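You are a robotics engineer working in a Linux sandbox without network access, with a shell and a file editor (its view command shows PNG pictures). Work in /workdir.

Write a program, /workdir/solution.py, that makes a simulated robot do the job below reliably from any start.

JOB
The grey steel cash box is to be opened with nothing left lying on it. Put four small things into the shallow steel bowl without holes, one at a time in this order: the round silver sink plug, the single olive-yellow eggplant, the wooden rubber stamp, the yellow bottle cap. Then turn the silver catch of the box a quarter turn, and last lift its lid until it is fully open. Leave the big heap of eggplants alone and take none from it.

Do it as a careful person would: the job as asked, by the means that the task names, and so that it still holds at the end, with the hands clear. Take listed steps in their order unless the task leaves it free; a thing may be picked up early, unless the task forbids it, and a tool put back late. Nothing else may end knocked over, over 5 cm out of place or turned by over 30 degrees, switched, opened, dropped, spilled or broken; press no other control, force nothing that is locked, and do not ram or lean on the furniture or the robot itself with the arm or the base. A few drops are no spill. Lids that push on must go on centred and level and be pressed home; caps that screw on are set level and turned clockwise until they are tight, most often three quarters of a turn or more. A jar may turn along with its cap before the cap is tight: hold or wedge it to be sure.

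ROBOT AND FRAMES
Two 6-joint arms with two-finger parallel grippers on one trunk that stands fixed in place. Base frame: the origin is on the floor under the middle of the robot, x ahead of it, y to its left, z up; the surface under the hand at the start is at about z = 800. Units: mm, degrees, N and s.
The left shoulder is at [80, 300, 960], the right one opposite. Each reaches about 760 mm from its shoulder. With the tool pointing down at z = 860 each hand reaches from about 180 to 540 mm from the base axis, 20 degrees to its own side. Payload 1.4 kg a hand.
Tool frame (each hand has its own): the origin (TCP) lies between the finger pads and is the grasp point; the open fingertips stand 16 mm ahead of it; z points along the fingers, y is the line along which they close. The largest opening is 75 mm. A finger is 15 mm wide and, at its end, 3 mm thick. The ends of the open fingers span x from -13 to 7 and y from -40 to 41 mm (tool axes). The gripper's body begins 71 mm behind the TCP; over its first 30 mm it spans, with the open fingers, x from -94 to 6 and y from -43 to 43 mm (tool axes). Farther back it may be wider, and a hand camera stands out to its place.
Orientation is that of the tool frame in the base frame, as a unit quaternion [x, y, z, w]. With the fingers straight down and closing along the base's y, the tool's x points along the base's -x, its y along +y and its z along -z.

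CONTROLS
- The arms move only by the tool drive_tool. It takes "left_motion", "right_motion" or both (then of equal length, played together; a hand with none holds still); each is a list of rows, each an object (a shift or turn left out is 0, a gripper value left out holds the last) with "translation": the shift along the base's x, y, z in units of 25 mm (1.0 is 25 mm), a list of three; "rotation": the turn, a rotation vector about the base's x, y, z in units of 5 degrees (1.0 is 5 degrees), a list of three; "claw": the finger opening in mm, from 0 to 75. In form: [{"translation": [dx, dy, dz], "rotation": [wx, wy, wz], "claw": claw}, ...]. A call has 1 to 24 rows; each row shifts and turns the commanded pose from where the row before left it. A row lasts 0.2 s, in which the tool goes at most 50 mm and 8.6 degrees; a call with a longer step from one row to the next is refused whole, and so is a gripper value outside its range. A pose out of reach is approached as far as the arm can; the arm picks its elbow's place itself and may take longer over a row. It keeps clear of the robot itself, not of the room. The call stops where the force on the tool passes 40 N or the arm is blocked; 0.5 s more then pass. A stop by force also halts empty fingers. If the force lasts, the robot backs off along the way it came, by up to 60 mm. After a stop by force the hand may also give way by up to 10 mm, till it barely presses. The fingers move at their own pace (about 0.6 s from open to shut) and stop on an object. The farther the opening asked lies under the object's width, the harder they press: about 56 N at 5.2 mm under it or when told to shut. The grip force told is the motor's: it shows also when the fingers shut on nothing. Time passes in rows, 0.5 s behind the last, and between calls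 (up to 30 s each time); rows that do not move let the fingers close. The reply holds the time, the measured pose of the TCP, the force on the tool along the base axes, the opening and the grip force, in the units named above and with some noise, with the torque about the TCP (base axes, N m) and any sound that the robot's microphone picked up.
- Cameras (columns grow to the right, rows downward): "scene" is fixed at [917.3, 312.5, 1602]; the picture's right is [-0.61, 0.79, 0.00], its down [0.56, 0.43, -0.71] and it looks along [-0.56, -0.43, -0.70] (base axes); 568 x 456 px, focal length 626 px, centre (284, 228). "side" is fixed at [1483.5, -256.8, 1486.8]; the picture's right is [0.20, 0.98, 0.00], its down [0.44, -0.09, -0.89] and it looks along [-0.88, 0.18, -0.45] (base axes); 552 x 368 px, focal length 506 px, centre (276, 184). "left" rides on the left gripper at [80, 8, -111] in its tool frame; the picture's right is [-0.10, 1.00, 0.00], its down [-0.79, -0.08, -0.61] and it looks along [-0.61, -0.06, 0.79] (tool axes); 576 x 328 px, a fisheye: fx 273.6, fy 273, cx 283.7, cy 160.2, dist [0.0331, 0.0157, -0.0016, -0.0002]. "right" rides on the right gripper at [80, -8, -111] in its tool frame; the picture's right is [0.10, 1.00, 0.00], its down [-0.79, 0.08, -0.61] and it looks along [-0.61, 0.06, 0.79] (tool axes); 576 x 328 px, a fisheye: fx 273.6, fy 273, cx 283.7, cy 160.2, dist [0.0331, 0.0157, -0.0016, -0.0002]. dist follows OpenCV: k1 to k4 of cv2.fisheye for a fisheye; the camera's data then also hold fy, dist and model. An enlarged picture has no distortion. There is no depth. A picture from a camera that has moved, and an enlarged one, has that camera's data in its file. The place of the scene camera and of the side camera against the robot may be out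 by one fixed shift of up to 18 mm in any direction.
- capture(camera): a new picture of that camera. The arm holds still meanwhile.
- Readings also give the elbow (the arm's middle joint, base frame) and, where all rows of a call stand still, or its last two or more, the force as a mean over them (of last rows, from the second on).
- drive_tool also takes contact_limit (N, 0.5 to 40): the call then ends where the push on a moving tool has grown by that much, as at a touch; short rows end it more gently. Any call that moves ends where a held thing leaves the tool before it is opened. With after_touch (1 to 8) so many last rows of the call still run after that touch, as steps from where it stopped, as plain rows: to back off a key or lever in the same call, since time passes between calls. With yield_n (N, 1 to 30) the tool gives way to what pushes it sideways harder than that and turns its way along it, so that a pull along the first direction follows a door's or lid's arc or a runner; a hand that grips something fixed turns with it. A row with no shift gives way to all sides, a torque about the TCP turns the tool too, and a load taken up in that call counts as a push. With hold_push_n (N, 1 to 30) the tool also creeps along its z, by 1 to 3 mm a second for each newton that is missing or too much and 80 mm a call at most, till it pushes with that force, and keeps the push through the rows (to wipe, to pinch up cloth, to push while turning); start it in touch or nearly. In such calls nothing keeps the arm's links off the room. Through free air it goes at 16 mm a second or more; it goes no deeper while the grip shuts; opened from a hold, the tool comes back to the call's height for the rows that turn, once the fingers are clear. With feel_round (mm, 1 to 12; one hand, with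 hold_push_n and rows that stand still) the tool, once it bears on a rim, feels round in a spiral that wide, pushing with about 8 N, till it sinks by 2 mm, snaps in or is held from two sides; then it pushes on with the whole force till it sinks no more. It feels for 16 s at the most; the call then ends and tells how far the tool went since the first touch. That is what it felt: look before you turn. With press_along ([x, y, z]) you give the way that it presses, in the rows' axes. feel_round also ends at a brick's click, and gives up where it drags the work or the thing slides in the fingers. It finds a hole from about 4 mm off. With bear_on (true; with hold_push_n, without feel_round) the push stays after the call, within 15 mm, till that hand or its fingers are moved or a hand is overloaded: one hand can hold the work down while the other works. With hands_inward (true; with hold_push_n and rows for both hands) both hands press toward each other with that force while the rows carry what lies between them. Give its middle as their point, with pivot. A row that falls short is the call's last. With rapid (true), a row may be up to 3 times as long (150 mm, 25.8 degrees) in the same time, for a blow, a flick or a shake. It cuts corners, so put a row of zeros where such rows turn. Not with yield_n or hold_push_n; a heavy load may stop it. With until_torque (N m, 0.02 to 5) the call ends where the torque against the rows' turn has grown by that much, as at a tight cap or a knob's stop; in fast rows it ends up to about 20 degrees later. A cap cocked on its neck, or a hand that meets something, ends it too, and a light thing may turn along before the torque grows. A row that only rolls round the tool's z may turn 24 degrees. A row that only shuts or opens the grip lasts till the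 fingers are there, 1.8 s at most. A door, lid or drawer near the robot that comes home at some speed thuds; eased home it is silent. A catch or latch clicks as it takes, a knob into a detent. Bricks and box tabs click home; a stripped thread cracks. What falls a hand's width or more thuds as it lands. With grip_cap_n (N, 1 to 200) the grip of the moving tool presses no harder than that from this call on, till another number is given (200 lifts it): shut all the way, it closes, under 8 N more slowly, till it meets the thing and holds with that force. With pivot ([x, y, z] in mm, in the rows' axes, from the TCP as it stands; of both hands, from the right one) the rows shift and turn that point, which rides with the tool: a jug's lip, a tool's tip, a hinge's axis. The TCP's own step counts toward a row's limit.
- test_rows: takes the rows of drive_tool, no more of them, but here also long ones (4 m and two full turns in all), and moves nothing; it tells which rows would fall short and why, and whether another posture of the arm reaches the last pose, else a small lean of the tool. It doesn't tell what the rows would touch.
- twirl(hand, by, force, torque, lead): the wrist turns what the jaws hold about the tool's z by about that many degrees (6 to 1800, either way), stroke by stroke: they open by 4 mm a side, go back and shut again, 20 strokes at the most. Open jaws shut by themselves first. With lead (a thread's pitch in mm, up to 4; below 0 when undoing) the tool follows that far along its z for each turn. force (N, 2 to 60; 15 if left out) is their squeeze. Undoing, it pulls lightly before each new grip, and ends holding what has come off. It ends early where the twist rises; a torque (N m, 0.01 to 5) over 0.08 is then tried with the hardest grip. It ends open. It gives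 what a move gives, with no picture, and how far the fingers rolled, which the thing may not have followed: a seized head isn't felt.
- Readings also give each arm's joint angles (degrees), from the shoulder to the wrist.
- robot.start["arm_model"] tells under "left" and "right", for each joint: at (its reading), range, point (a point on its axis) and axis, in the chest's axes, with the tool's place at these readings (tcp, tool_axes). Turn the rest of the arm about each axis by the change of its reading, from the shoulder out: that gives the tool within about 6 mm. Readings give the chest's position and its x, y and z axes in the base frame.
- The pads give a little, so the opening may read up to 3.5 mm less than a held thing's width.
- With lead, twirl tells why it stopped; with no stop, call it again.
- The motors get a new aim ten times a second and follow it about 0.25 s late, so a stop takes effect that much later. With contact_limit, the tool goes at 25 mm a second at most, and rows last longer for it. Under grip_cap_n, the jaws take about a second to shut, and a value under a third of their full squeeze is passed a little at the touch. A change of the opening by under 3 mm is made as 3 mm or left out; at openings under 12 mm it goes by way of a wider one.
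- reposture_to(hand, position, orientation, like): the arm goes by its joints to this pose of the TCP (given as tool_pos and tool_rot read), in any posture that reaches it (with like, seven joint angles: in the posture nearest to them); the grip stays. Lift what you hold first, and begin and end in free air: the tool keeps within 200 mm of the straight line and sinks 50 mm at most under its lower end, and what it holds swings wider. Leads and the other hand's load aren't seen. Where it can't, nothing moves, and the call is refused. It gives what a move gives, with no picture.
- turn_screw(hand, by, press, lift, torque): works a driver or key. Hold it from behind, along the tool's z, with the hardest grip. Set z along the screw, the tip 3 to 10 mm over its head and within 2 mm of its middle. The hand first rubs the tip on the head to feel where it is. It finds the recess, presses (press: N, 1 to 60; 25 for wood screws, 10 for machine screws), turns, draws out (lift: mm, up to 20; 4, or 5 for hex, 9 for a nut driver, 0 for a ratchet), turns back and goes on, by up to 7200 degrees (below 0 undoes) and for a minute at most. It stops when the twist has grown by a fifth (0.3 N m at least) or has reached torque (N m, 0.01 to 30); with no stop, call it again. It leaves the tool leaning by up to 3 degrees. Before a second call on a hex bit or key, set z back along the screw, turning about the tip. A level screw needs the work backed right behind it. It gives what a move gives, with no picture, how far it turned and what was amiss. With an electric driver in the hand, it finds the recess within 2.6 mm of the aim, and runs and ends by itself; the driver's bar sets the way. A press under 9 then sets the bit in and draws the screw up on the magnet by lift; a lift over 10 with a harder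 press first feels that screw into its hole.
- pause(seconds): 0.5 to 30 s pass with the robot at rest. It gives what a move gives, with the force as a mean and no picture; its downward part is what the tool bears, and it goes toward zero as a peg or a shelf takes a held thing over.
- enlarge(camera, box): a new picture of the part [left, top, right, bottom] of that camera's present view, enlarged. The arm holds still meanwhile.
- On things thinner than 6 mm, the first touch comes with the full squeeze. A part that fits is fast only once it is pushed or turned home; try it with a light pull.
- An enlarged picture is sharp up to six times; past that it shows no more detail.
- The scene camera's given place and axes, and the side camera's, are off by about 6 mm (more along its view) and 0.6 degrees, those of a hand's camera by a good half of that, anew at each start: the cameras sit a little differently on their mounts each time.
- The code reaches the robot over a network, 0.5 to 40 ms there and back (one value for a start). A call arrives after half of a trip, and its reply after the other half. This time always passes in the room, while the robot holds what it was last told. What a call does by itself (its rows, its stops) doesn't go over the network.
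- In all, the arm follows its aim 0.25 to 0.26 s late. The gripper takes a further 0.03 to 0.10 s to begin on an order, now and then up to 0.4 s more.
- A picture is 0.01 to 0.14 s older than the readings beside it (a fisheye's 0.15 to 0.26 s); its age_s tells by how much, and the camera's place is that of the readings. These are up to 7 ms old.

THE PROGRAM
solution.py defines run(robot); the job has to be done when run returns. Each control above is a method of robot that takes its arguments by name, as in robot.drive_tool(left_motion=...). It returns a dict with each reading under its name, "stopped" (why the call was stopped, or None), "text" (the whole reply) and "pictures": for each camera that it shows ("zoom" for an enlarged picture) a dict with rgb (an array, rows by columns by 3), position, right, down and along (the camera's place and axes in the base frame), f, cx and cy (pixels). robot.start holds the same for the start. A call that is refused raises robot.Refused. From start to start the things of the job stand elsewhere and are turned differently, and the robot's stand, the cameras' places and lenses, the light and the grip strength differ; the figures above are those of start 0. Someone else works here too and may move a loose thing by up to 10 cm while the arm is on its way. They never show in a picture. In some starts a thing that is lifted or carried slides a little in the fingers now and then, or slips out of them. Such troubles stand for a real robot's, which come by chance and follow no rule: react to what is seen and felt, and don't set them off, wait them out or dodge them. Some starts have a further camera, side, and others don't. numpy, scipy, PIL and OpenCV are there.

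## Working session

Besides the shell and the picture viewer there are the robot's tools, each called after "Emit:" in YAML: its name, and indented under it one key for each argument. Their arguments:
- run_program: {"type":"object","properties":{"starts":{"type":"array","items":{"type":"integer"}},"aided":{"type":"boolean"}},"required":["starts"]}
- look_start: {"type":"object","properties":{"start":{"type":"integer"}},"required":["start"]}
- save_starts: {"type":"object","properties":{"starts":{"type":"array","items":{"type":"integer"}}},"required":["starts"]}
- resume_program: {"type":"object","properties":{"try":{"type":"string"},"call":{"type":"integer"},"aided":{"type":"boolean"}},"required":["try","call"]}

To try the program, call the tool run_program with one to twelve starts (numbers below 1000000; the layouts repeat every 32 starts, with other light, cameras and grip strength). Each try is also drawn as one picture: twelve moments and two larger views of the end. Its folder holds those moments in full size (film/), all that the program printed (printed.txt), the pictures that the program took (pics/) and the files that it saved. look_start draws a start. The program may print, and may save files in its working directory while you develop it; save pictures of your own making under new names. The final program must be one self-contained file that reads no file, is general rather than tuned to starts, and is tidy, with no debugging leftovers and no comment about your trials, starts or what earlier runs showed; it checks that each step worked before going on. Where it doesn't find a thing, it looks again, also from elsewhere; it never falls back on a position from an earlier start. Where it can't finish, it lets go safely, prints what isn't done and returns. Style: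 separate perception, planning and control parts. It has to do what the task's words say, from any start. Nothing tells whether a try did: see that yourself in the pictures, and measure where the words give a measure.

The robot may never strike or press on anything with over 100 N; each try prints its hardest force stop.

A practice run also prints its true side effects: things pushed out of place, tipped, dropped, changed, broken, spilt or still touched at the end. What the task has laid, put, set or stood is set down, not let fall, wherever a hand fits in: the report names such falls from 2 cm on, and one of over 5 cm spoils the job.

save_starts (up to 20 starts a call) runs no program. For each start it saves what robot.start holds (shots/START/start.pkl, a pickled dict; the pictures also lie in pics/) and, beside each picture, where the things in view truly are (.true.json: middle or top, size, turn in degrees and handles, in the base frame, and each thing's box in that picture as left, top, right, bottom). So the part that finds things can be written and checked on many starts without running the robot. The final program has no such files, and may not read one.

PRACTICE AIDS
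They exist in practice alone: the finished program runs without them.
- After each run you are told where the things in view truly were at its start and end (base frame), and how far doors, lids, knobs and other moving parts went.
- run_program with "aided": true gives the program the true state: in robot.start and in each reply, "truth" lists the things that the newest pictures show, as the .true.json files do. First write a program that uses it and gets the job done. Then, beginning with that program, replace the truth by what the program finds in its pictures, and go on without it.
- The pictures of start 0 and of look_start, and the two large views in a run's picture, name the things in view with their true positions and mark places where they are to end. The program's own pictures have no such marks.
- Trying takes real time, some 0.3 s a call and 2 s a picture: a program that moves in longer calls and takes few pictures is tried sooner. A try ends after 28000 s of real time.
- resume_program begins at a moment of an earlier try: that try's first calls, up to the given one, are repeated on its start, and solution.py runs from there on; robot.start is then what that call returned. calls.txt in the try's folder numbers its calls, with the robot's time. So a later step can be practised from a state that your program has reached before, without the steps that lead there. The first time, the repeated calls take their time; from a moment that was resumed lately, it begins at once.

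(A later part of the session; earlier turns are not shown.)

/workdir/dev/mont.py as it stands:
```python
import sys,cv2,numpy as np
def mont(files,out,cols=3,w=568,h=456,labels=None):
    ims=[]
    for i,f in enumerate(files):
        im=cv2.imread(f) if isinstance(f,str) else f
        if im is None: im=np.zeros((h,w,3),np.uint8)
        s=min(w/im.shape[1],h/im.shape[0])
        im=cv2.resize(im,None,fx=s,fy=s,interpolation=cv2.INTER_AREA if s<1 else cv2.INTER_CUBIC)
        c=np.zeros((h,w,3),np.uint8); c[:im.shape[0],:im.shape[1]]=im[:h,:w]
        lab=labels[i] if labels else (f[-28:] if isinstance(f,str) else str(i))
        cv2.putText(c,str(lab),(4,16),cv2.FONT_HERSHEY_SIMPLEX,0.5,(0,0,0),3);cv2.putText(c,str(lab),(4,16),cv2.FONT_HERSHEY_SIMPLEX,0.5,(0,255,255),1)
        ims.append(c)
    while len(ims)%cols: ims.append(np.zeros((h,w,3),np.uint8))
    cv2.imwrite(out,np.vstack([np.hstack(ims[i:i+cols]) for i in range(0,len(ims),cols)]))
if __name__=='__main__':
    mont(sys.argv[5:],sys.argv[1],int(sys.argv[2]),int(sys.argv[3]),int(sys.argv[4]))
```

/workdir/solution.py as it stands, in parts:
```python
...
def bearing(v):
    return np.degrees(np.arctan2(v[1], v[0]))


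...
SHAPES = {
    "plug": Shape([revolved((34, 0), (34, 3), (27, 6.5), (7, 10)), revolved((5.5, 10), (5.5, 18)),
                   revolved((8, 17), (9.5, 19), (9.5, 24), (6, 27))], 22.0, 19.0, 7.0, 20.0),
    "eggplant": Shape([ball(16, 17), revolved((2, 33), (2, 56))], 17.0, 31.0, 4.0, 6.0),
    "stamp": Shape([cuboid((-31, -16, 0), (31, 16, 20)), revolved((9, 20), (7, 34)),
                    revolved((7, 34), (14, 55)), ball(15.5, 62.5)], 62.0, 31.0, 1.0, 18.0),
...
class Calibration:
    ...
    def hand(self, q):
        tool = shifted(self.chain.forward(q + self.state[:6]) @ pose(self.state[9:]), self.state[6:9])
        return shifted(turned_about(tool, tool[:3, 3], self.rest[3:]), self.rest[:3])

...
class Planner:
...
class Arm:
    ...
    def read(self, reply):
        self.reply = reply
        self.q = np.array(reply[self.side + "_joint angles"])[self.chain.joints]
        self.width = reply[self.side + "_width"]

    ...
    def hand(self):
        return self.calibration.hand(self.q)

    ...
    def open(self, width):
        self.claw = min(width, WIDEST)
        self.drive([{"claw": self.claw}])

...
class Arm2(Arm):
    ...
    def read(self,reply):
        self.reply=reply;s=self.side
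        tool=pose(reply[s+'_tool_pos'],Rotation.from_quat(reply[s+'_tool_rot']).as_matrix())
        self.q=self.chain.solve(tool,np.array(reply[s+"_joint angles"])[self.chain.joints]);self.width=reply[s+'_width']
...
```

```bash
cd /workdir; cat dev/parts/60_job.py
```

```text
# ======================================================================================
# Control, part 2: the job. Each step is checked by sight or touch before the next.
# ======================================================================================

class Job:
    TRIES = 5
    WORK_MIDDLE, WORK_REACH = np.array([480.0, -50.0, TABLE_Z]), 340.0
    BOX_SURE, BOWL_SURE = 0.6, 0.5

    def __init__(self, robot):
        self.robot, self.scene, self.cameras = robot, Scene(), Cameras(robot)
        self.worker, self.helper = (Arm(robot, side, self.scene) for side in ("right", "left"))
        self.last_seen = {}
        self.released, self.doubted = set(), {}
        self.stale = False
        self.to_do = [f"put the {name} in the bowl" for name in ORDER] + ["turn the catch", "open the lid"]

    def run(self):
        try:
            self.persist(self.begin)
            for name in ORDER:
                self.persist(lambda: self.put_in_bowl(name), ticks=True)
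            self.persist(self.turn_catch, ticks=True)
            self.persist(self.open_lid, ticks=True)
        except Trouble:
            print("Not done:", "; ".join(self.to_do))

    def persist(self, step, ticks=False):
        """Tries a step till it has worked, with the hands freed after each trouble."""
        for _ in range(self.TRIES):
            try:
                step()
            except (Trouble, self.robot.Refused) as trouble:
                print(f"Trouble: {trouble}.")
                self.free_hands()
            else:
                if ticks:
                    print("Done:", self.to_do.pop(0))
                return
        raise Trouble("out of tries")

    def free_hands(self):
        """Lets go of whatever is touched, and rises clear of it."""
        for arm in (self.worker, self.helper):
            if arm.parking is not None and np.abs(arm.q - arm.parking).max() > 5:
                with contextlib.suppress(Trouble, self.robot.Refused):
                    arm.load = None
                    arm.open(arm.width + 20)
                    arm.rise(30)

    # ---- Looking ---------------------------------------------------------------------

    def park(self):
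        self.worker.park()
        self.helper.park()

    def begin(self):
        """Finds the box and the bowl, with the first fixed camera that shows them both."""
        self.park()
        for name in ("scene", "side"):
            if name in self.robot.start["pictures"]:
                self.cameras.choose(name)
                with contextlib.suppress(Trouble):
                    self.scene.box = self.cameras.level_by(self.search(find_box, self.BOX_SURE, "box"))
                    self.scene.bowl = np.r_[self.search(find_bowl, self.BOWL_SURE, "bowl")[:2, 3], TABLE_Z]
                    self.last_seen = {name: self.scene.box[:3, 3] for name in ORDER}
                    return self.survey()
        raise Trouble("no fixed camera shows the box and the bowl")

    def search(self, find, sure, name):
        """Seeks the box or the bowl in the whole picture, and makes sure of it in an enlarged one."""
        place = find(self.cameras.whole(), self.WORK_MIDDLE, self.WORK_REACH).frame[:3, 3]
        found = find(self.cameras.zoom(place + 40 * UP, 150), place, 30)
        if found.score < sure:
            raise Trouble(f"the {name} is not to be seen")
        return found.frame

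    def locate_box(self):
        view = self.cameras.zoom(self.scene.box[:3, 3] + 50 * UP, 150)
        found = fit_box(view, self.scene.box)
        if found.score < self.BOX_SURE:
            frame = self.search(find_box, self.BOX_SURE, "box")
            place = view.at_height(view.project(carry(frame, BOX_HEIGHT * UP)), TABLE_Z + BOX_HEIGHT)
            view = self.cameras.zoom(place, 150)
            found = fit_box(view, standing(place - BOX_HEIGHT * UP, bearing(frame[:3, 0])))
        if np.linalg.norm(found.frame[:3, 3] - self.scene.box[:3, 3]) > 12:
            for arm in (self.worker, self.helper):
                arm.calibration.forget()
        self.scene.box = found.frame
        return view

    def locate_bowl(self):
        view = self.cameras.zoom(self.scene.bowl + 25 * UP, 130)
        found = fit_bowl(view, self.scene.bowl)
        if found.score < self.BOWL_SURE:
            found.frame = self.search(find_bowl, self.BOWL_SURE, "bowl")
            view = self.cameras.zoom(found.frame[:3, 3] + 25 * UP, 130)
        self.scene.bowl = np.r_[found.frame[:2, 3], TABLE_Z]
        return view

    def survey(self):
        """Brings the scene up to date: what is no longer where it was is sought."""
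        self.park()
        views, things = [self.locate_box(), self.locate_bowl()], self.scene.things
        for name, frame in list(things.items()):
            found = best_of(fit_thing(self.apart_from(view, name), SHAPES[name], frame) for view in views)
            if found.score > SHAPES[name].sure + 0.08:
                things[name] = found.frame
            else:
                del things[name]
        for name in ("stamp", "cap", "eggplant", "plug"):
            if name not in things:
                self.seek(name)
            if name in things:
                self.last_seen[name] = things[name][:3, 3]

    def apart_from(self, view, name):
        """A view without the other small things, so that they are not taken for this one."""
        return view.without([part for other, frame in self.scene.things.items() if other != name
                             for part in placed(frame, SHAPES[other].parts)])

    def seek(self, name):
        """Looks for a thing round its last place; then, unless it was left in the bowl, all over the table."""
        last = self.scene.bowl if name in self.released else self.last_seen[name]
        marks = np.linspace(-2, 2, 3) * self.WORK_REACH / 3
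        tiles = sorted((self.WORK_MIDDLE + (x, y, 0) for x in (-110, 110) for y in marks),
                       key=lambda tile: np.linalg.norm(tile - last))
        for centres in [[last]] if name in self.released else [[last], tiles]:
            for view, centre in self.views_of(centres):
                found = find_thing(self.apart_from(view, name), SHAPES[name], self.scene, centre, 130)
                if found.score > SHAPES[name].sure:
                    self.scene.things[name] = found.frame
                    return

    def views_of(self, centres):
        """Pictures of some places: from the fixed camera, and then from above with the hand's."""
        self.park()
        for centre in centres:
            yield self.cameras.zoom(np.r_[centre[:2], TABLE_Z + 40], 170), centre
        self.calibrate(self.worker)
        for centre in centres:
            lookouts = self.worker.plan.lookouts(np.r_[centre[:2], self.scene.floor(centre)], 19, 270)
            for hand in itertools.islice(lookouts, 2):
                self.worker.go(hand)
                yield self.look(self.worker)[0], centre

    def look(self, arm):
        """A picture from the hand, and whether the shut box is in it, which then corrects the hand's pose."""
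        arm.come_to_rest()
        view, mount = self.cameras.from_hand(arm.side, arm.hand, arm.width), self.cameras.mounts[arm.side]
        doubt = arm.calibration.doubt(arm.q)
        fit = sight_box(view, arm.hand, mount, self.scene.box, doubt)
        sighted = fit.hits > 25 and fit.share > 0.45 and fit.values @ np.linalg.solve(doubt, fit.values) < 60
        if sighted:
            arm.calibration.learn(arm.q, nudged(arm.hand, fit.values), fit.information)
            view.camera = arm.hand @ mount
        return view, sighted

    def calibrate(self, arm):
        """Shows the box to the hand's camera till it is known where the hand truly is."""
        if arm.width < WIDEST - 2:
            arm.open(WIDEST)
        for hand in arm.plan.lookouts(carry(self.scene.box, BOX_HEIGHT * UP), 36, 275):
            if arm.calibration.sights >= 2:
                break
            arm.go(hand)
            self.look(arm)
        if arm.calibration.sights < 2:
            arm.calibration.forget()
            raise Trouble(f"the {arm.side} hand's camera does not see the box where it should be")

    # ---- The four small things -------------------------------------------------------

    def is_in_bowl(self, name):
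        if name not in self.scene.things:
            return name in self.released
        return self.scene.in_bowl(carry(self.scene.things[name], SHAPES[name].points.mean(0)))

    def put_in_bowl(self, name):
        if self.stale:
            self.survey()
        if not self.is_in_bowl(name):
            self.stale = True
            if name not in self.scene.things:
                raise Trouble(f"the {name} is not to be seen")
            self.calibrate(self.worker)
            origin = self.pick(name)
            try:
                self.place(origin)
            except (Trouble, self.robot.Refused):
                self.give_back(origin)
                raise
            self.survey()
            if not self.is_in_bowl(name):
                raise Trouble(f"the {name} has not come to rest in the bowl")
        self.stale = False

    def pick(self, name):
        """Takes a thing and lifts it; gives the pose of the hand in which it was taken."""
        arm, shape, frame = self.worker, SHAPES[name], self.scene.things[name]
        hold, grasp = shape.hold_for(frame), arm.plan.grasp(name)
        arm.go(grasp.hover)
        offset = self.check_place(self.look(arm)[0], name)
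        hand = shifted(grasp.hand, offset)
        arm.open(grasp.opening)
        arm.slide(blend(hand, shifted(grasp.hover, offset), 0.25))
        arm.settle(hand)
        arm.grip(shape.force)
        if not -11 < arm.width - hold.width < 8:
            raise Trouble(f"the fingers closed to {arm.width:.0f} mm, which is not on the {name}")
        origin = arm.hand
        arm.load = Load(name, inverse(origin) @ shifted(self.scene.things.pop(name), offset), arm.width)
        self.released.discard(name)
        return origin

    def check_place(self, view, name):
        """How far a thing lies off its place across the hand camera's line of sight.

        If it is not there, the table is surveyed once more before the place is trusted.
        """
        shape, frame = SHAPES[name], self.scene.things[name]
        found = fit_thing(self.apart_from(view, name), shape, frame, (4, 4, 1.5))
        spot, seen = (carry(each, shape.hold_for(frame).height * UP) for each in (frame, found.frame))
        sight = unit(seen - view.eye)
        offset = seen - spot - sight * ((seen - spot) @ sight)
        if found.score > shape.sure and np.linalg.norm(offset) < 9:
            return offset
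        if np.linalg.norm(self.doubted.get(name, np.inf) - spot) < 5:
            return np.zeros(3)
        self.doubted[name] = spot
        raise Trouble(f"the {name} is not where it was")

    def check_hold(self):
        arm = self.worker
        if arm.width < 6:
            name, arm.load = arm.load.name, None
            self.last_seen[name] = arm.hand[:3, 3]
            raise Trouble(f"the {name} slipped out of the fingers")

    def place(self, origin):
        """Carries the load over the bowl, makes sure that the bowl is there, and sets it in."""
        arm, load = self.worker, self.worker.load
        arm.slide(shifted(origin, 28 * UP))
        for again in (False, True):
            self.check_hold()
            goal = arm.plan.placing(load, origin)
            if goal is None:
                raise Trouble(f"there is no way to set the {load.name} in the bowl")
            arm.go(shifted(goal, 45 * UP))
            arm.come_to_rest()
            self.check_hold()
            view = self.cameras.from_hand(arm.side, arm.hand, arm.width)
            hanging = arm.hand @ load.frame
            bowl = fit_bowl(view.without(placed(hanging, SHAPES[load.name].parts), 6), self.scene.bowl, (6, 6, 4, 1, 1, 0))
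            offset = (bowl.frame[:3, 3] - self.scene.bowl) * (bowl.score > self.BOWL_SURE)
            if again or bowl.score > self.BOWL_SURE and np.linalg.norm(offset[:2]) < 14:
                break
            self.survey_with_load()
        held = fit_thing(view, SHAPES[load.name], hanging, (1, 1, 6))
        slid = np.clip(hanging[2, 3] - held.frame[2, 3], 0, 20) if held.score > 0.25 else 0.0
        self.set_down(shifted(goal, [*offset[:2], slid]))
        self.released.add(load.name)

    def survey_with_load(self):
        before = self.scene.bowl
        self.park()
        self.locate_bowl()
        for name, frame in self.scene.things.items():
            if name in self.released:
                self.scene.things[name] = shifted(frame, self.scene.bowl - before)

    def set_down(self, goal):
        arm, load = self.worker, self.worker.load
        arm.settle(shifted(goal, 12 * UP))
        arm.slide(shifted(goal, 2 * UP), speed=6, touching=True)
        self.check_hold()
        arm.load, self.scene.things[load.name] = None, goal @ load.frame
        arm.open(arm.width + 20)
        arm.slide(shifted(arm.hand, 42 * unit(1.5 * UP - goal[:3, 2])))

    def give_back(self, origin):
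        """Sets a thing that is still held back where it was taken."""
        arm = self.worker
        if arm.load:
            arm.come_to_rest()
            self.check_hold()
            arm.go(shifted(origin, 28 * UP))
            self.set_down(origin)

    # ---- The catch and the lid -------------------------------------------------------

    def sight_catch(self):
        view, sighted = self.look(self.worker)
        angle, score = find_catch_angle(view, self.scene.box)
        if not sighted or score < 0.45:
            raise Trouble("the catch is not where it was")
        self.scene.catch_angle = min(angle, CATCH_OPEN)

    def turn_catch(self):
        """Turns the catch to its stop while the other hand keeps the box from turning along."""
        arm, helper = self.worker, self.helper
        if self.stale:
            self.survey()
        self.stale = True
        self.calibrate(arm)
        self.calibrate(helper)
        press = helper.plan.press()
        helper.go(shifted(press, 35 * UP))
        if not self.look(helper)[1]:
            raise Trouble("the box is not where it was")
        helper.open(20)
        helper.settle(shifted(press, 15 * UP))
        helper.drive([{}] * 16, hold_push_n=18, bear_on=True, press_along=[0, 0, -1])
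        helper.start_afresh()
        try:
            at_stop = any(self.catch_stroke() for _ in range(3))
        finally:
            helper.slide(shifted(helper.hand, 45 * UP), touching=True)
        if not at_stop:
            raise Trouble(f"the catch stands at {self.scene.catch_angle:.0f} degrees")

    def catch_stroke(self):
        """Turns the catch as far as the wrist allows; True once it has been brought to its stop."""
        arm = self.worker
        arm.go(shifted(arm.plan.catch_stroke()[1][0], 25 * UP))
        self.sight_catch()
        angles, hands = arm.plan.catch_stroke()
        arm.go(shifted(hands[0], 25 * UP))
        arm.open(24)
        arm.slide(shifted(hands[0], 10 * UP))
        arm.settle(hands[0])
        arm.grip(30)
        if not 1.5 < arm.width < 14:
            raise Trouble(f"the fingers closed to {arm.width:.0f} mm, which is not on the catch")
        arm.slide(*hands[1:], speed=12, touching=True)
        self.scene.catch_angle = min(angles[-1], CATCH_OPEN)
        arm.open(26)
        arm.slide(shifted(arm.hand, 14 * UP))
        arm.rise(25)
        arm.open(WIDEST)
        self.sight_catch()
        return angles[-1] > CATCH_OPEN + 4 and self.scene.catch_angle > CATCH_OPEN - 5

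    def open_lid(self):
        """Swings the lid up to its stop with one finger under its tab, and measures its angle."""
        arm, scene = self.worker, self.scene
        self.park()
        if scene.lid_angle == 0:
            self.locate_box()
            self.calibrate(arm)
        arm.open(WIDEST)
        approach, swing = arm.plan.lid_stroke()
        arm.go(approach[0])
        if scene.lid_angle == 0 and not self.look(arm)[1]:
            raise Trouble("the box is not where it was")
        arm.slide(approach[1])
        arm.settle(approach[2])
        try:
            arm.slide(*swing, speed=9, touching=True)
        finally:
            scene.lid_angle = LID_OPEN
            arm.slide(shifted(arm.hand, -60 * arm.hand[:3, 2]))
            self.sight_lid()
        if scene.lid_angle < LID_OPEN - 3:
            raise Trouble(f"the lid stands at {scene.lid_angle:.0f} degrees")

    def sight_lid(self):
        self.park()
        view = self.cameras.zoom(self.scene.box[:3, 3] + 100 * UP, 200)
        body = fit_open_box(view, self.scene)
        if body.score > 0.4:
            self.scene.box = body.frame
        angle, _ = find_lid_angle(view, self.scene.box)
        self.scene.lid_angle = angle if angle > 5 else 0.0


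def run(robot):
    Job(robot).run()
```

```bash
cd /workdir; sed -n 1,70p dev/aided.py; cat dev/lib.py; ls runs | tail -20
```

```text
import pickle
class Spy:
    def __init__(s,robot): s.r=robot;s.start=robot.start;s.Refused=robot.Refused;s.log=[];s.T={};s.take(robot.start)
    def take(s,r):
        for t in r.get('truth',[]):
            if t['name']!='eggplant' or t['centre'][0]<760: s.T[t['name']]=t
    def __getattr__(s,n):
        def call(**kw):
            r=getattr(s.r,n)(**kw)
            s.take(r)
            s.log.append((n,kw,{k:v for k,v in r.items() if k!='pictures'},dict(s.T)));return r
        return call
LOG=[]
def note(*a): LOG.append(' '.join(str(np.round(x,1)) if isinstance(x,(np.ndarray,float)) else str(x) for x in a))
NAMES={'plug':'plug','eggplant':'eggplant','stamp':'rubber stamp','cap':'lid'}
def run(robot):
    robot=Spy(robot)
    try: job(robot)
    finally:
        open('log.txt','w').write('\n'.join(LOG));pickle.dump(robot.log,open('calls.pkl','wb'))
def job(robot):
    np.set_printoptions(suppress=True,linewidth=200)
    arm,left=Arm(robot,'right'),Arm(robot,'left');scene=Scene();plan=Planner(arm,scene);st=robot.start
    def update():
        robot.enlarge(camera='scene',box=[0,0,568,456]) if 0 else robot.capture(camera='scene')
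        T=robot.T;t=T['cash box'];old=dict(scene.things,box=scene.box,bowl=None if scene.bowl is None else pose(scene.bowl))
        scene.box=standing([*t['centre'][:2],800],t['yaw'])@pose([-6,0,0]);scene.bowl=np.array([*T['scale bowl']['centre'][:2],800.])
        for n,m in NAMES.items():
            t=T[m];scene.things[n]=standing([*t['centre'][:2],t['centre'][2]-t['size'][2]/2+(1 if n=='eggplant' else 0)],t['yaw'])
        if scene.things['eggplant'][2,3]>850: scene.things['eggplant']=shifted(scene.things['eggplant'],[0,0,0])
        new=dict(scene.things,box=scene.box,bowl=pose(scene.bowl));ch=[]
        for n in new:
            if old.get(n) is not None and np.linalg.norm(old[n][:3,3]-new[n][:3,3])>2: note('   moved',n,old[n][:3,3],new[n][:3,3],T[NAMES[n]]['tilt'] if n in NAMES else '','t',arm.reply['t']);ch.append(n)
        return ch
    update()
    v=View(st['pictures']['right']);tool0=pose(st['right_tool_pos'],Rotation.from_quat(st['right_tool_rot']).as_matrix())
    mount,sh=find_mount(v,inverse(tool0)@v.camera);note('mount',mount[:3,3],sh)
    left.slide(shifted(left.hand,[-40,0,90]),25);q=left.q.copy();q[0]-=50;left.follow([q],35)
    def go(hand,load=None):
        q=plan.joints(hand,2)
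        if q is None: raise Trouble('no joints')
        return arm.follow(plan.route(arm.q,q,arm.width,load),30)
    def look():
        arm.drive([{}]);v=View(robot.capture(camera='right')['pictures']['right']);hand=arm.hand;v.camera=hand@mount
        v.free=~v.silhouette([carry(hand,p) for p in finger_parts(arm.width)]+[carry(hand,np.vstack([spaced((7,-60,-57),(7,60,-57),10),spaced((7,-55,-100),(7,55,-100),10)]))],4)
        f=sight_box(v,hand,mount,scene.box,arm.calibration.doubt(arm.q))
        note('look',f.values,round(f.hits),f.count)
        if f.hits>30: arm.calibration.learn(arm.q,nudged(hand,f.values),f.information)
    def F(): return (arm.reply['right_contact_force'],arm.reply['right_moment'],arm.width,arm.reply['right_grip_force'],arm.reply['stopped'],arm.reply['t'])
    b=scene.box[:3,3];az=plan.azimuth(b)
    def zoom(p,r,cam='scene'):
        if cam not in st['pictures']: return
        v=View(st['pictures'][cam]);u=v.project(p);h=r*v.scale(p);lo=np.clip(u-h,0,v.size-20);hi=np.clip(u+h,20,v.size)
        robot.enlarge(camera=cam,box=[int(a) for a in (*lo,*hi)])
    arm.slide(shifted(arm.hand,[-40,0,90]),25);q=arm.q.copy();q[0]-=45;arm.follow([q],35)
    for cam in ('scene','side'): zoom(b+[0,0,50],150,cam);zoom(scene.bowl+[0,0,22],125,cam)
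    go(pose(b-heading(az)*135+[0,0,140],tool_axes(az,18)));look()
    go(pose(b-heading(az+15)*125+[0,0,125],tool_axes(az+22,25)));look();note('cal',arm.calibration.state)
    for name in ORDER:
      for attempt in range(3):
        update();shape=SHAPES[name]
        if robot.T[NAMES[name]]['tilt']>30 and name!='eggplant': note('TOPPLED',robot.T[NAMES[name]]);zoom(np.array(robot.T[NAMES[name]]['centre']),100);break
        for g in plan.grasps(name):
            load=Load(name,inverse(g.hand)@scene.things[name])
            if plan.placing(load,g.hand) is not None: break
        else: raise Trouble('no grasp')
        note('==',name,g.hand[:3,3],'lean',np.degrees(np.arccos(-g.hand[2,2])),g.q,g.cost)
        arm.open(75);go(g.hover);look()
import sys,glob,json,pickle,time,os
sys.path.insert(0,'/workdir/dev')
for _f in sorted(glob.glob('/workdir/dev/parts/[1-8]*.py')): exec(compile(open(_f).read(),_f,'exec'))
from mont import mont
np.set_printoptions(suppress=True,linewidth=200,precision=1)
def pic(path):
    d=json.load(open(path[:-4]+'.json'));d['rgb']=cv2.imread(path)[...,::-1].copy();return d
def truth(s):
    T={}
    for f in glob.glob(f'/workdir/shots/{s%32}/pics/*.true.json'):
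        for t in json.load(open(f))['things']:
            if t['name']=='eggplant' and t['centre'][0]>750: continue
            T[t['name']]=t
    return T
def truebox(T):
    t=T['cash box'];return standing([*t['centre'][:2],800],t['yaw'])@pose([-6,0,0])
def canvas(v,k=1): return cv2.resize(np.ascontiguousarray(v.rgb[...,::-1]),None,fx=k,fy=k,interpolation=cv2.INTER_CUBIC)
def dots(im,uv,k=1,c=(0,0,255),r=1):
    for u in np.reshape(uv,(-1,2)):
        if np.abs(u).max()<1e4: cv2.circle(im,tuple(int(round(a)) for a in (u+.5)*k-.5),r,c,-1)
def scatter(x,y,c=None,title='',w=260,h=220):
    im=np.full((h,w,3),255,np.uint8);x=np.asarray(x);y=np.asarray(y);mx=np.abs(x).max()*1.05;my=np.abs(y).max()*1.05
    cv2.line(im,(w//2,0),(w//2,h),(200,200,200));cv2.line(im,(0,h//2),(w,h//2),(200,200,200));cv2.rectangle(im,(0,0),(w-1,h-1),(0,0,0))
    cc=np.zeros(len(x)) if c is None else (np.asarray(c)-np.min(c))/(np.ptp(c)+1e-9)
    for a,b,k in zip(x,y,cc):cv2.circle(im,(int(w/2+a/mx*w/2),int(h/2-b/my*h/2)),2,(int(255*k),0,int(255-255*k)),-1)
    cv2.putText(im,f'x{mx:.2f} y{my:.2f} '+title,(3,h-6),0,0.4,(0,0,0));return im
NAMES={'plug':'plug','eggplant':'eggplant','stamp':'rubber stamp','cap':'lid'}
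def dataview(e):
    v=View(pic(e['file']));v.camera=e['camera']
    if e['cam']=='right':v.free=~v.silhouette([carry(e['hand'],p) for p in finger_parts(e['width'])]+[carry(e['hand'],np.vstack([spaced((7,-60,-57),(7,60,-57),10),spaced((7,-55,-100),(7,55,-100),10)]))],4)
    return v
def truething(T,n):
    t=T[NAMES[n]];return standing([*t['centre'][:2],t['centre'][2]-t['size'][2]/2+(1 if n=='eggplant' else 0)],t['yaw'])
006_start1
006_start2
007_start11
007_start13
007_start15
007_start17
007_start19
007_start21
007_start28
007_start3
007_start31
007_start5
007_start7
007_start9
008_start1
009_start1
010_start1
011_start1
012_start1
012_start28
```

```bash
cd /workdir; cat > dev/spy.py <<'EOF'


# ---- development add-on ----
import pickle, time, traceback
LOG=[]
def note(*a): LOG.append(' '.join(str(np.round(x,2 if isinstance(x,float) else 1)) if isinstance(x,(np.ndarray,float)) else str(x) for x in a))
class Spy:
    def __init__(s,robot): s.r=robot;s.start=robot.start;s.Refused=robot.Refused;s.log=[];s.T={};s.t=0;s.npic=0;s.take(robot.start);s.cpu=time.process_time();s.hook=None
    def take(s,r):
        s.t=r.get('t',s.t)
        for t in r.get('truth',[]):
            if t['name']!='eggplant' or t['centre'][0]<760:
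                o=s.T.get(t['name'])
                if o and np.linalg.norm(np.subtract(o['centre'],t['centre']))>3: note('      [truth]',t['name'],np.array(o['centre']),'->',np.array(t['centre']),'tilt',t.get('tilt'))
                s.T[t['name']]=t
    def __getattr__(s,n):
        def call(**kw):
            cpu=time.process_time()-s.cpu
            if cpu>4: note('      [cpu]',cpu)
            if s.hook: kw=s.hook(n,kw) or kw
            r=getattr(s.r,n)(**kw)
            s.take(r)
            if r.get('stopped'): note('      [stopped]',len(s.log),r['stopped'])
            for l in r.get('text','').split('\n'):
                if any(w in l.lower() for w in ('sound','heard','thud','click')): note('      [sound]',len(s.log),l[:160])
            s.log.append((n,kw,{k:v for k,v in r.items() if k!='pictures'},dict(s.T)));s.cpu=time.process_time();return r
        return call
SPY=[None];VIEWS=[]
def show(x):
    if isinstance(x,Finding): return 'none' if x.frame is None else f'{np.round(x.frame[:3,3],1)} yaw {bearing(x.frame[:3,0]):.1f} up {x.frame[2,2]:.2f} s {x.score:.2f}'
    if isinstance(x,Fit): return f'{np.round(x.values,1)} {x.hits:.0f}/{x.count}'
    if isinstance(x,np.ndarray): return str(np.round(x[:3,3] if x.shape==(4,4) else x,1))
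    if isinstance(x,Grasp): return f'{show(x.hand)} lean {np.degrees(np.arccos(-x.hand[2,2])):.0f} cost {x.cost:.0f}'
    if isinstance(x,Shape): return [k for k in SHAPES if SHAPES[k] is x][0]
    if isinstance(x,Arm): return x.side
    if isinstance(x,View): return f'v{getattr(x,"n","")}'
    if isinstance(x,tuple): return '('+', '.join(show(a) for a in x)+')'
    if isinstance(x,(float,np.floating)): return f'{x:.2f}'
    if isinstance(x,(str,int,bool,np.bool_)) or x is None: return str(x)
    return '.'
DEPTH=[0]
def traced(f,name,top=False,quiet=False):
    def g(*a,**k):
        if top and DEPTH[0]: return f(*a,**k)
        if not top: note(f'[{len(SPY[0].log)} t{SPY[0].t:.0f}]',name,*[show(x) for x in a[1:]])
        DEPTH[0]+=top
        try: r=f(*a,**k)
        finally: DEPTH[0]-=top
        if top: note('   ',name,*[show(x) for x in a],'=>',show(r))
        elif r is not None and not quiet: note('    <=',name,show(r))
        return r
    return g
for _n in 'find_box find_bowl fit_box fit_bowl fit_thing find_thing sight_box find_catch_angle find_lid_angle fit_open_box'.split():
    globals()[_n]=traced(globals()[_n],_n,True)
for _n in 'begin survey seek calibrate put_in_bowl pick check_place place set_down give_back turn_catch catch_stroke open_lid sight_lid free_hands survey_with_load'.split():
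    if hasattr(Job,_n): setattr(Job,_n,traced(getattr(Job,_n),_n))
Planner.grasp=traced(Planner.grasp,'grasp')
def _after(cls,name,say):
    f=getattr(cls,name)
    def g(self,*a,**k):
        r=f(self,*a,**k);say(self,r,*a);return r
    setattr(cls,name,g)
_after(Arm,'grip',lambda s,r,*a: note('    grip',s.side,float(s.width),float(s.reply[s.side+'_grip_force']),s.hand[:3,3]))
_after(Arm,'settle',lambda s,r,g: note('    settle',s.side,g[:3,3],'err',s.hand[:3,3]-g[:3,3],'F',np.array(s.reply[s.side+'_contact_force'])))
_after(Arm,'open',lambda s,r,*a: note('    open',s.side,float(s.width),s.hand[:3,3],'F',np.array(s.reply[s.side+'_contact_force'])))
def _view(s,r,*a):
    r.n=len(VIEWS);VIEWS.append(dict(call=len(SPY[0].log),camera=r.camera.copy(),focal=r.focal,centre=r.centre,dist=r.dist,jpg=cv2.imencode('.png',r.rgb[...,::-1])[1],free=np.packbits(r.free),args=[x for x in a if isinstance(x,(str,float,int,np.ndarray))]))
for _n in ('whole','zoom','from_hand'): _after(Cameras,_n,_view)
def faults(job,spy): pass
def run(robot):
    np.set_printoptions(suppress=True,linewidth=200)
    SPY[0]=spy=Spy(robot);LOG.clear();VIEWS.clear()
    try:
        job=Job(spy);faults(job,spy);job.run()
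    except Exception:
        note(traceback.format_exc());print(traceback.format_exc()[-600:])
    finally:
        open('log.txt','w').write('\n'.join(LOG));pickle.dump(spy.log,open('calls.pkl','wb'));pickle.dump(VIEWS,open('views.pkl','wb'))
EOF
cat > dev/build.sh <<'EOF'
#!/bin/bash
# usage: build.sh [extra files...]
cd /workdir; cat dev/parts/[1-6]*.py "$@" > solution.py; python -c "import ast;ast.parse(open('solution.py').read())" && wc -l solution.py
EOF
chmod +x dev/build.sh; dev/build.sh dev/spy.py
```

```text
1745 solution.py
```

Emit:
run_program:
  starts: [0,1]
  aided: true

```text
start 0: the program ran to its end; ended at 326 s after 169 calls; force stops 0; side effects: none; picture: runs/013_start0/film.png
truly, at the start (base frame, mm): plug middle [447.0, 32.0, 880.0], turned -90.0 degrees; scale bowl middle [503.0, -208.0, 822.0], turned -152.0 degrees; eggplant middle [437.0, 146.0, 894.0], turned -121.0 degrees; rubber stamp middle [505.0, 102.0, 906.0], turned -120.0 degrees; lid middle [392.0, 96.0, 873.0], turned -90.0 degrees; cash box catch middle [457.0, -18.0, 873.0], turned to 0.0 degrees (shut 0.0, open 90.0); cash box lid middle [439.0, 78.0, 865.0], turned to -0.0 degrees (shut 0.0, open 100.0); cash box middle [437.0, 74.0, 834.0], turned -120.0 degrees; weathered board middle [798.0, -427.0, 808.0], turned -95.0 degrees; dotted cloth middle [581.0, -702.0, 837.0], its own corners [[446.0, -572.0, 801.0], [461.0, -817.0, 801.0], [708.0, -837.0, 801.0], [708.0, -560.0, 801.0]], 55% lying open
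truly, at the end (base frame, mm): plug middle [489.0, -183.0, 817.0], turned -135.0 degrees; scale bowl middle [503.0, -208.0, 822.0], turned -152.0 degrees; eggplant middle [528.0, -176.0, 829.0], turned -168.0 degrees; rubber stamp middle [519.0, -237.0, 843.0], turned -149.0 degrees; lid middle [456.0, -231.0, 813.0], turned -128.0 degrees; cash box catch middle [446.0, -21.0, 873.0], turned to 90.0 degrees (shut 0.0, open 90.0); cash box lid middle [486.0, 159.0, 940.0], turned to 100.0 degrees (shut 0.0, open 100.0); dotted cloth middle [581.0, -702.0, 837.0], its own corners [[446.0, -572.0, 801.0], [461.0, -817.0, 801.0], [708.0, -837.0, 801.0], [708.0, -560.0, 801.0]], 55% lying open
truly, parts that move: cash box catch turns from 0 (shut) to 90 (open) degrees: 0 at the start, 0 to 90 on the way, 90 at the end; cash box lid turns from 0 (shut) to 100 (open) degrees: -0 at the start, -0 to 100 on the way, 100 at the end
Done: put the plug in the bowl
Done: put the eggplant in the bowl
Done: put the stamp in the bowl
Done: put the cap in the bowl
Done: turn the catch
Done: open the lid

start 1: the program ran to its end; ended at 365 s after 194 calls; force stops 0; side effects: none; picture: runs/013_start1/film.png
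truly, at the start (base frame, mm): plug middle [461.0, -22.0, 880.0], turned -1.0 degrees; scale bowl middle [575.0, -255.0, 822.0], turned -145.0 degrees; eggplant middle [487.0, 96.0, 894.0], turned -121.0 degrees; rubber stamp middle [555.0, 52.0, 906.0], turned -120.0 degrees; lid middle [442.0, 46.0, 873.0], turned -90.0 degrees; cash box catch middle [507.0, -68.0, 873.0], turned to 0.0 degrees (shut 0.0, open 90.0); cash box lid middle [489.0, 28.0, 865.0], turned to -0.0 degrees (shut 0.0, open 100.0); cash box middle [487.0, 24.0, 834.0], turned -120.0 degrees
truly, at the end (base frame, mm): plug middle [561.0, -227.0, 819.0], turned -31.0 degrees; scale bowl middle [574.0, -256.0, 822.0], turned -144.0 degrees; eggplant middle [632.0, -261.0, 825.0], turned -159.0 degrees; rubber stamp middle [583.0, -286.0, 843.0], turned -150.0 degrees; lid middle [533.0, -277.0, 810.0], turned -121.0 degrees; cash box catch middle [497.0, -71.0, 873.0], turned to 90.0 degrees (shut 0.0, open 90.0); cash box lid middle [536.0, 109.0, 940.0], turned to 100.0 degrees (shut 0.0, open 100.0)
truly, parts that move: cash box catch turns from 0 (shut) to 90 (open) degrees: 0 at the start, 0 to 90 on the way, 90 at the end; cash box lid turns from 0 (shut) to 100 (open) degrees: -0 at the start, -0 to 100 on the way, 100 at the end
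Done: put the plug in the bowl
Done: put the eggplant in the bowl
Done: put the stamp in the bowl
Trouble: the cap is not where it was.
Done: put the cap in the bowl
Done: turn the catch
Done: open the lid
```

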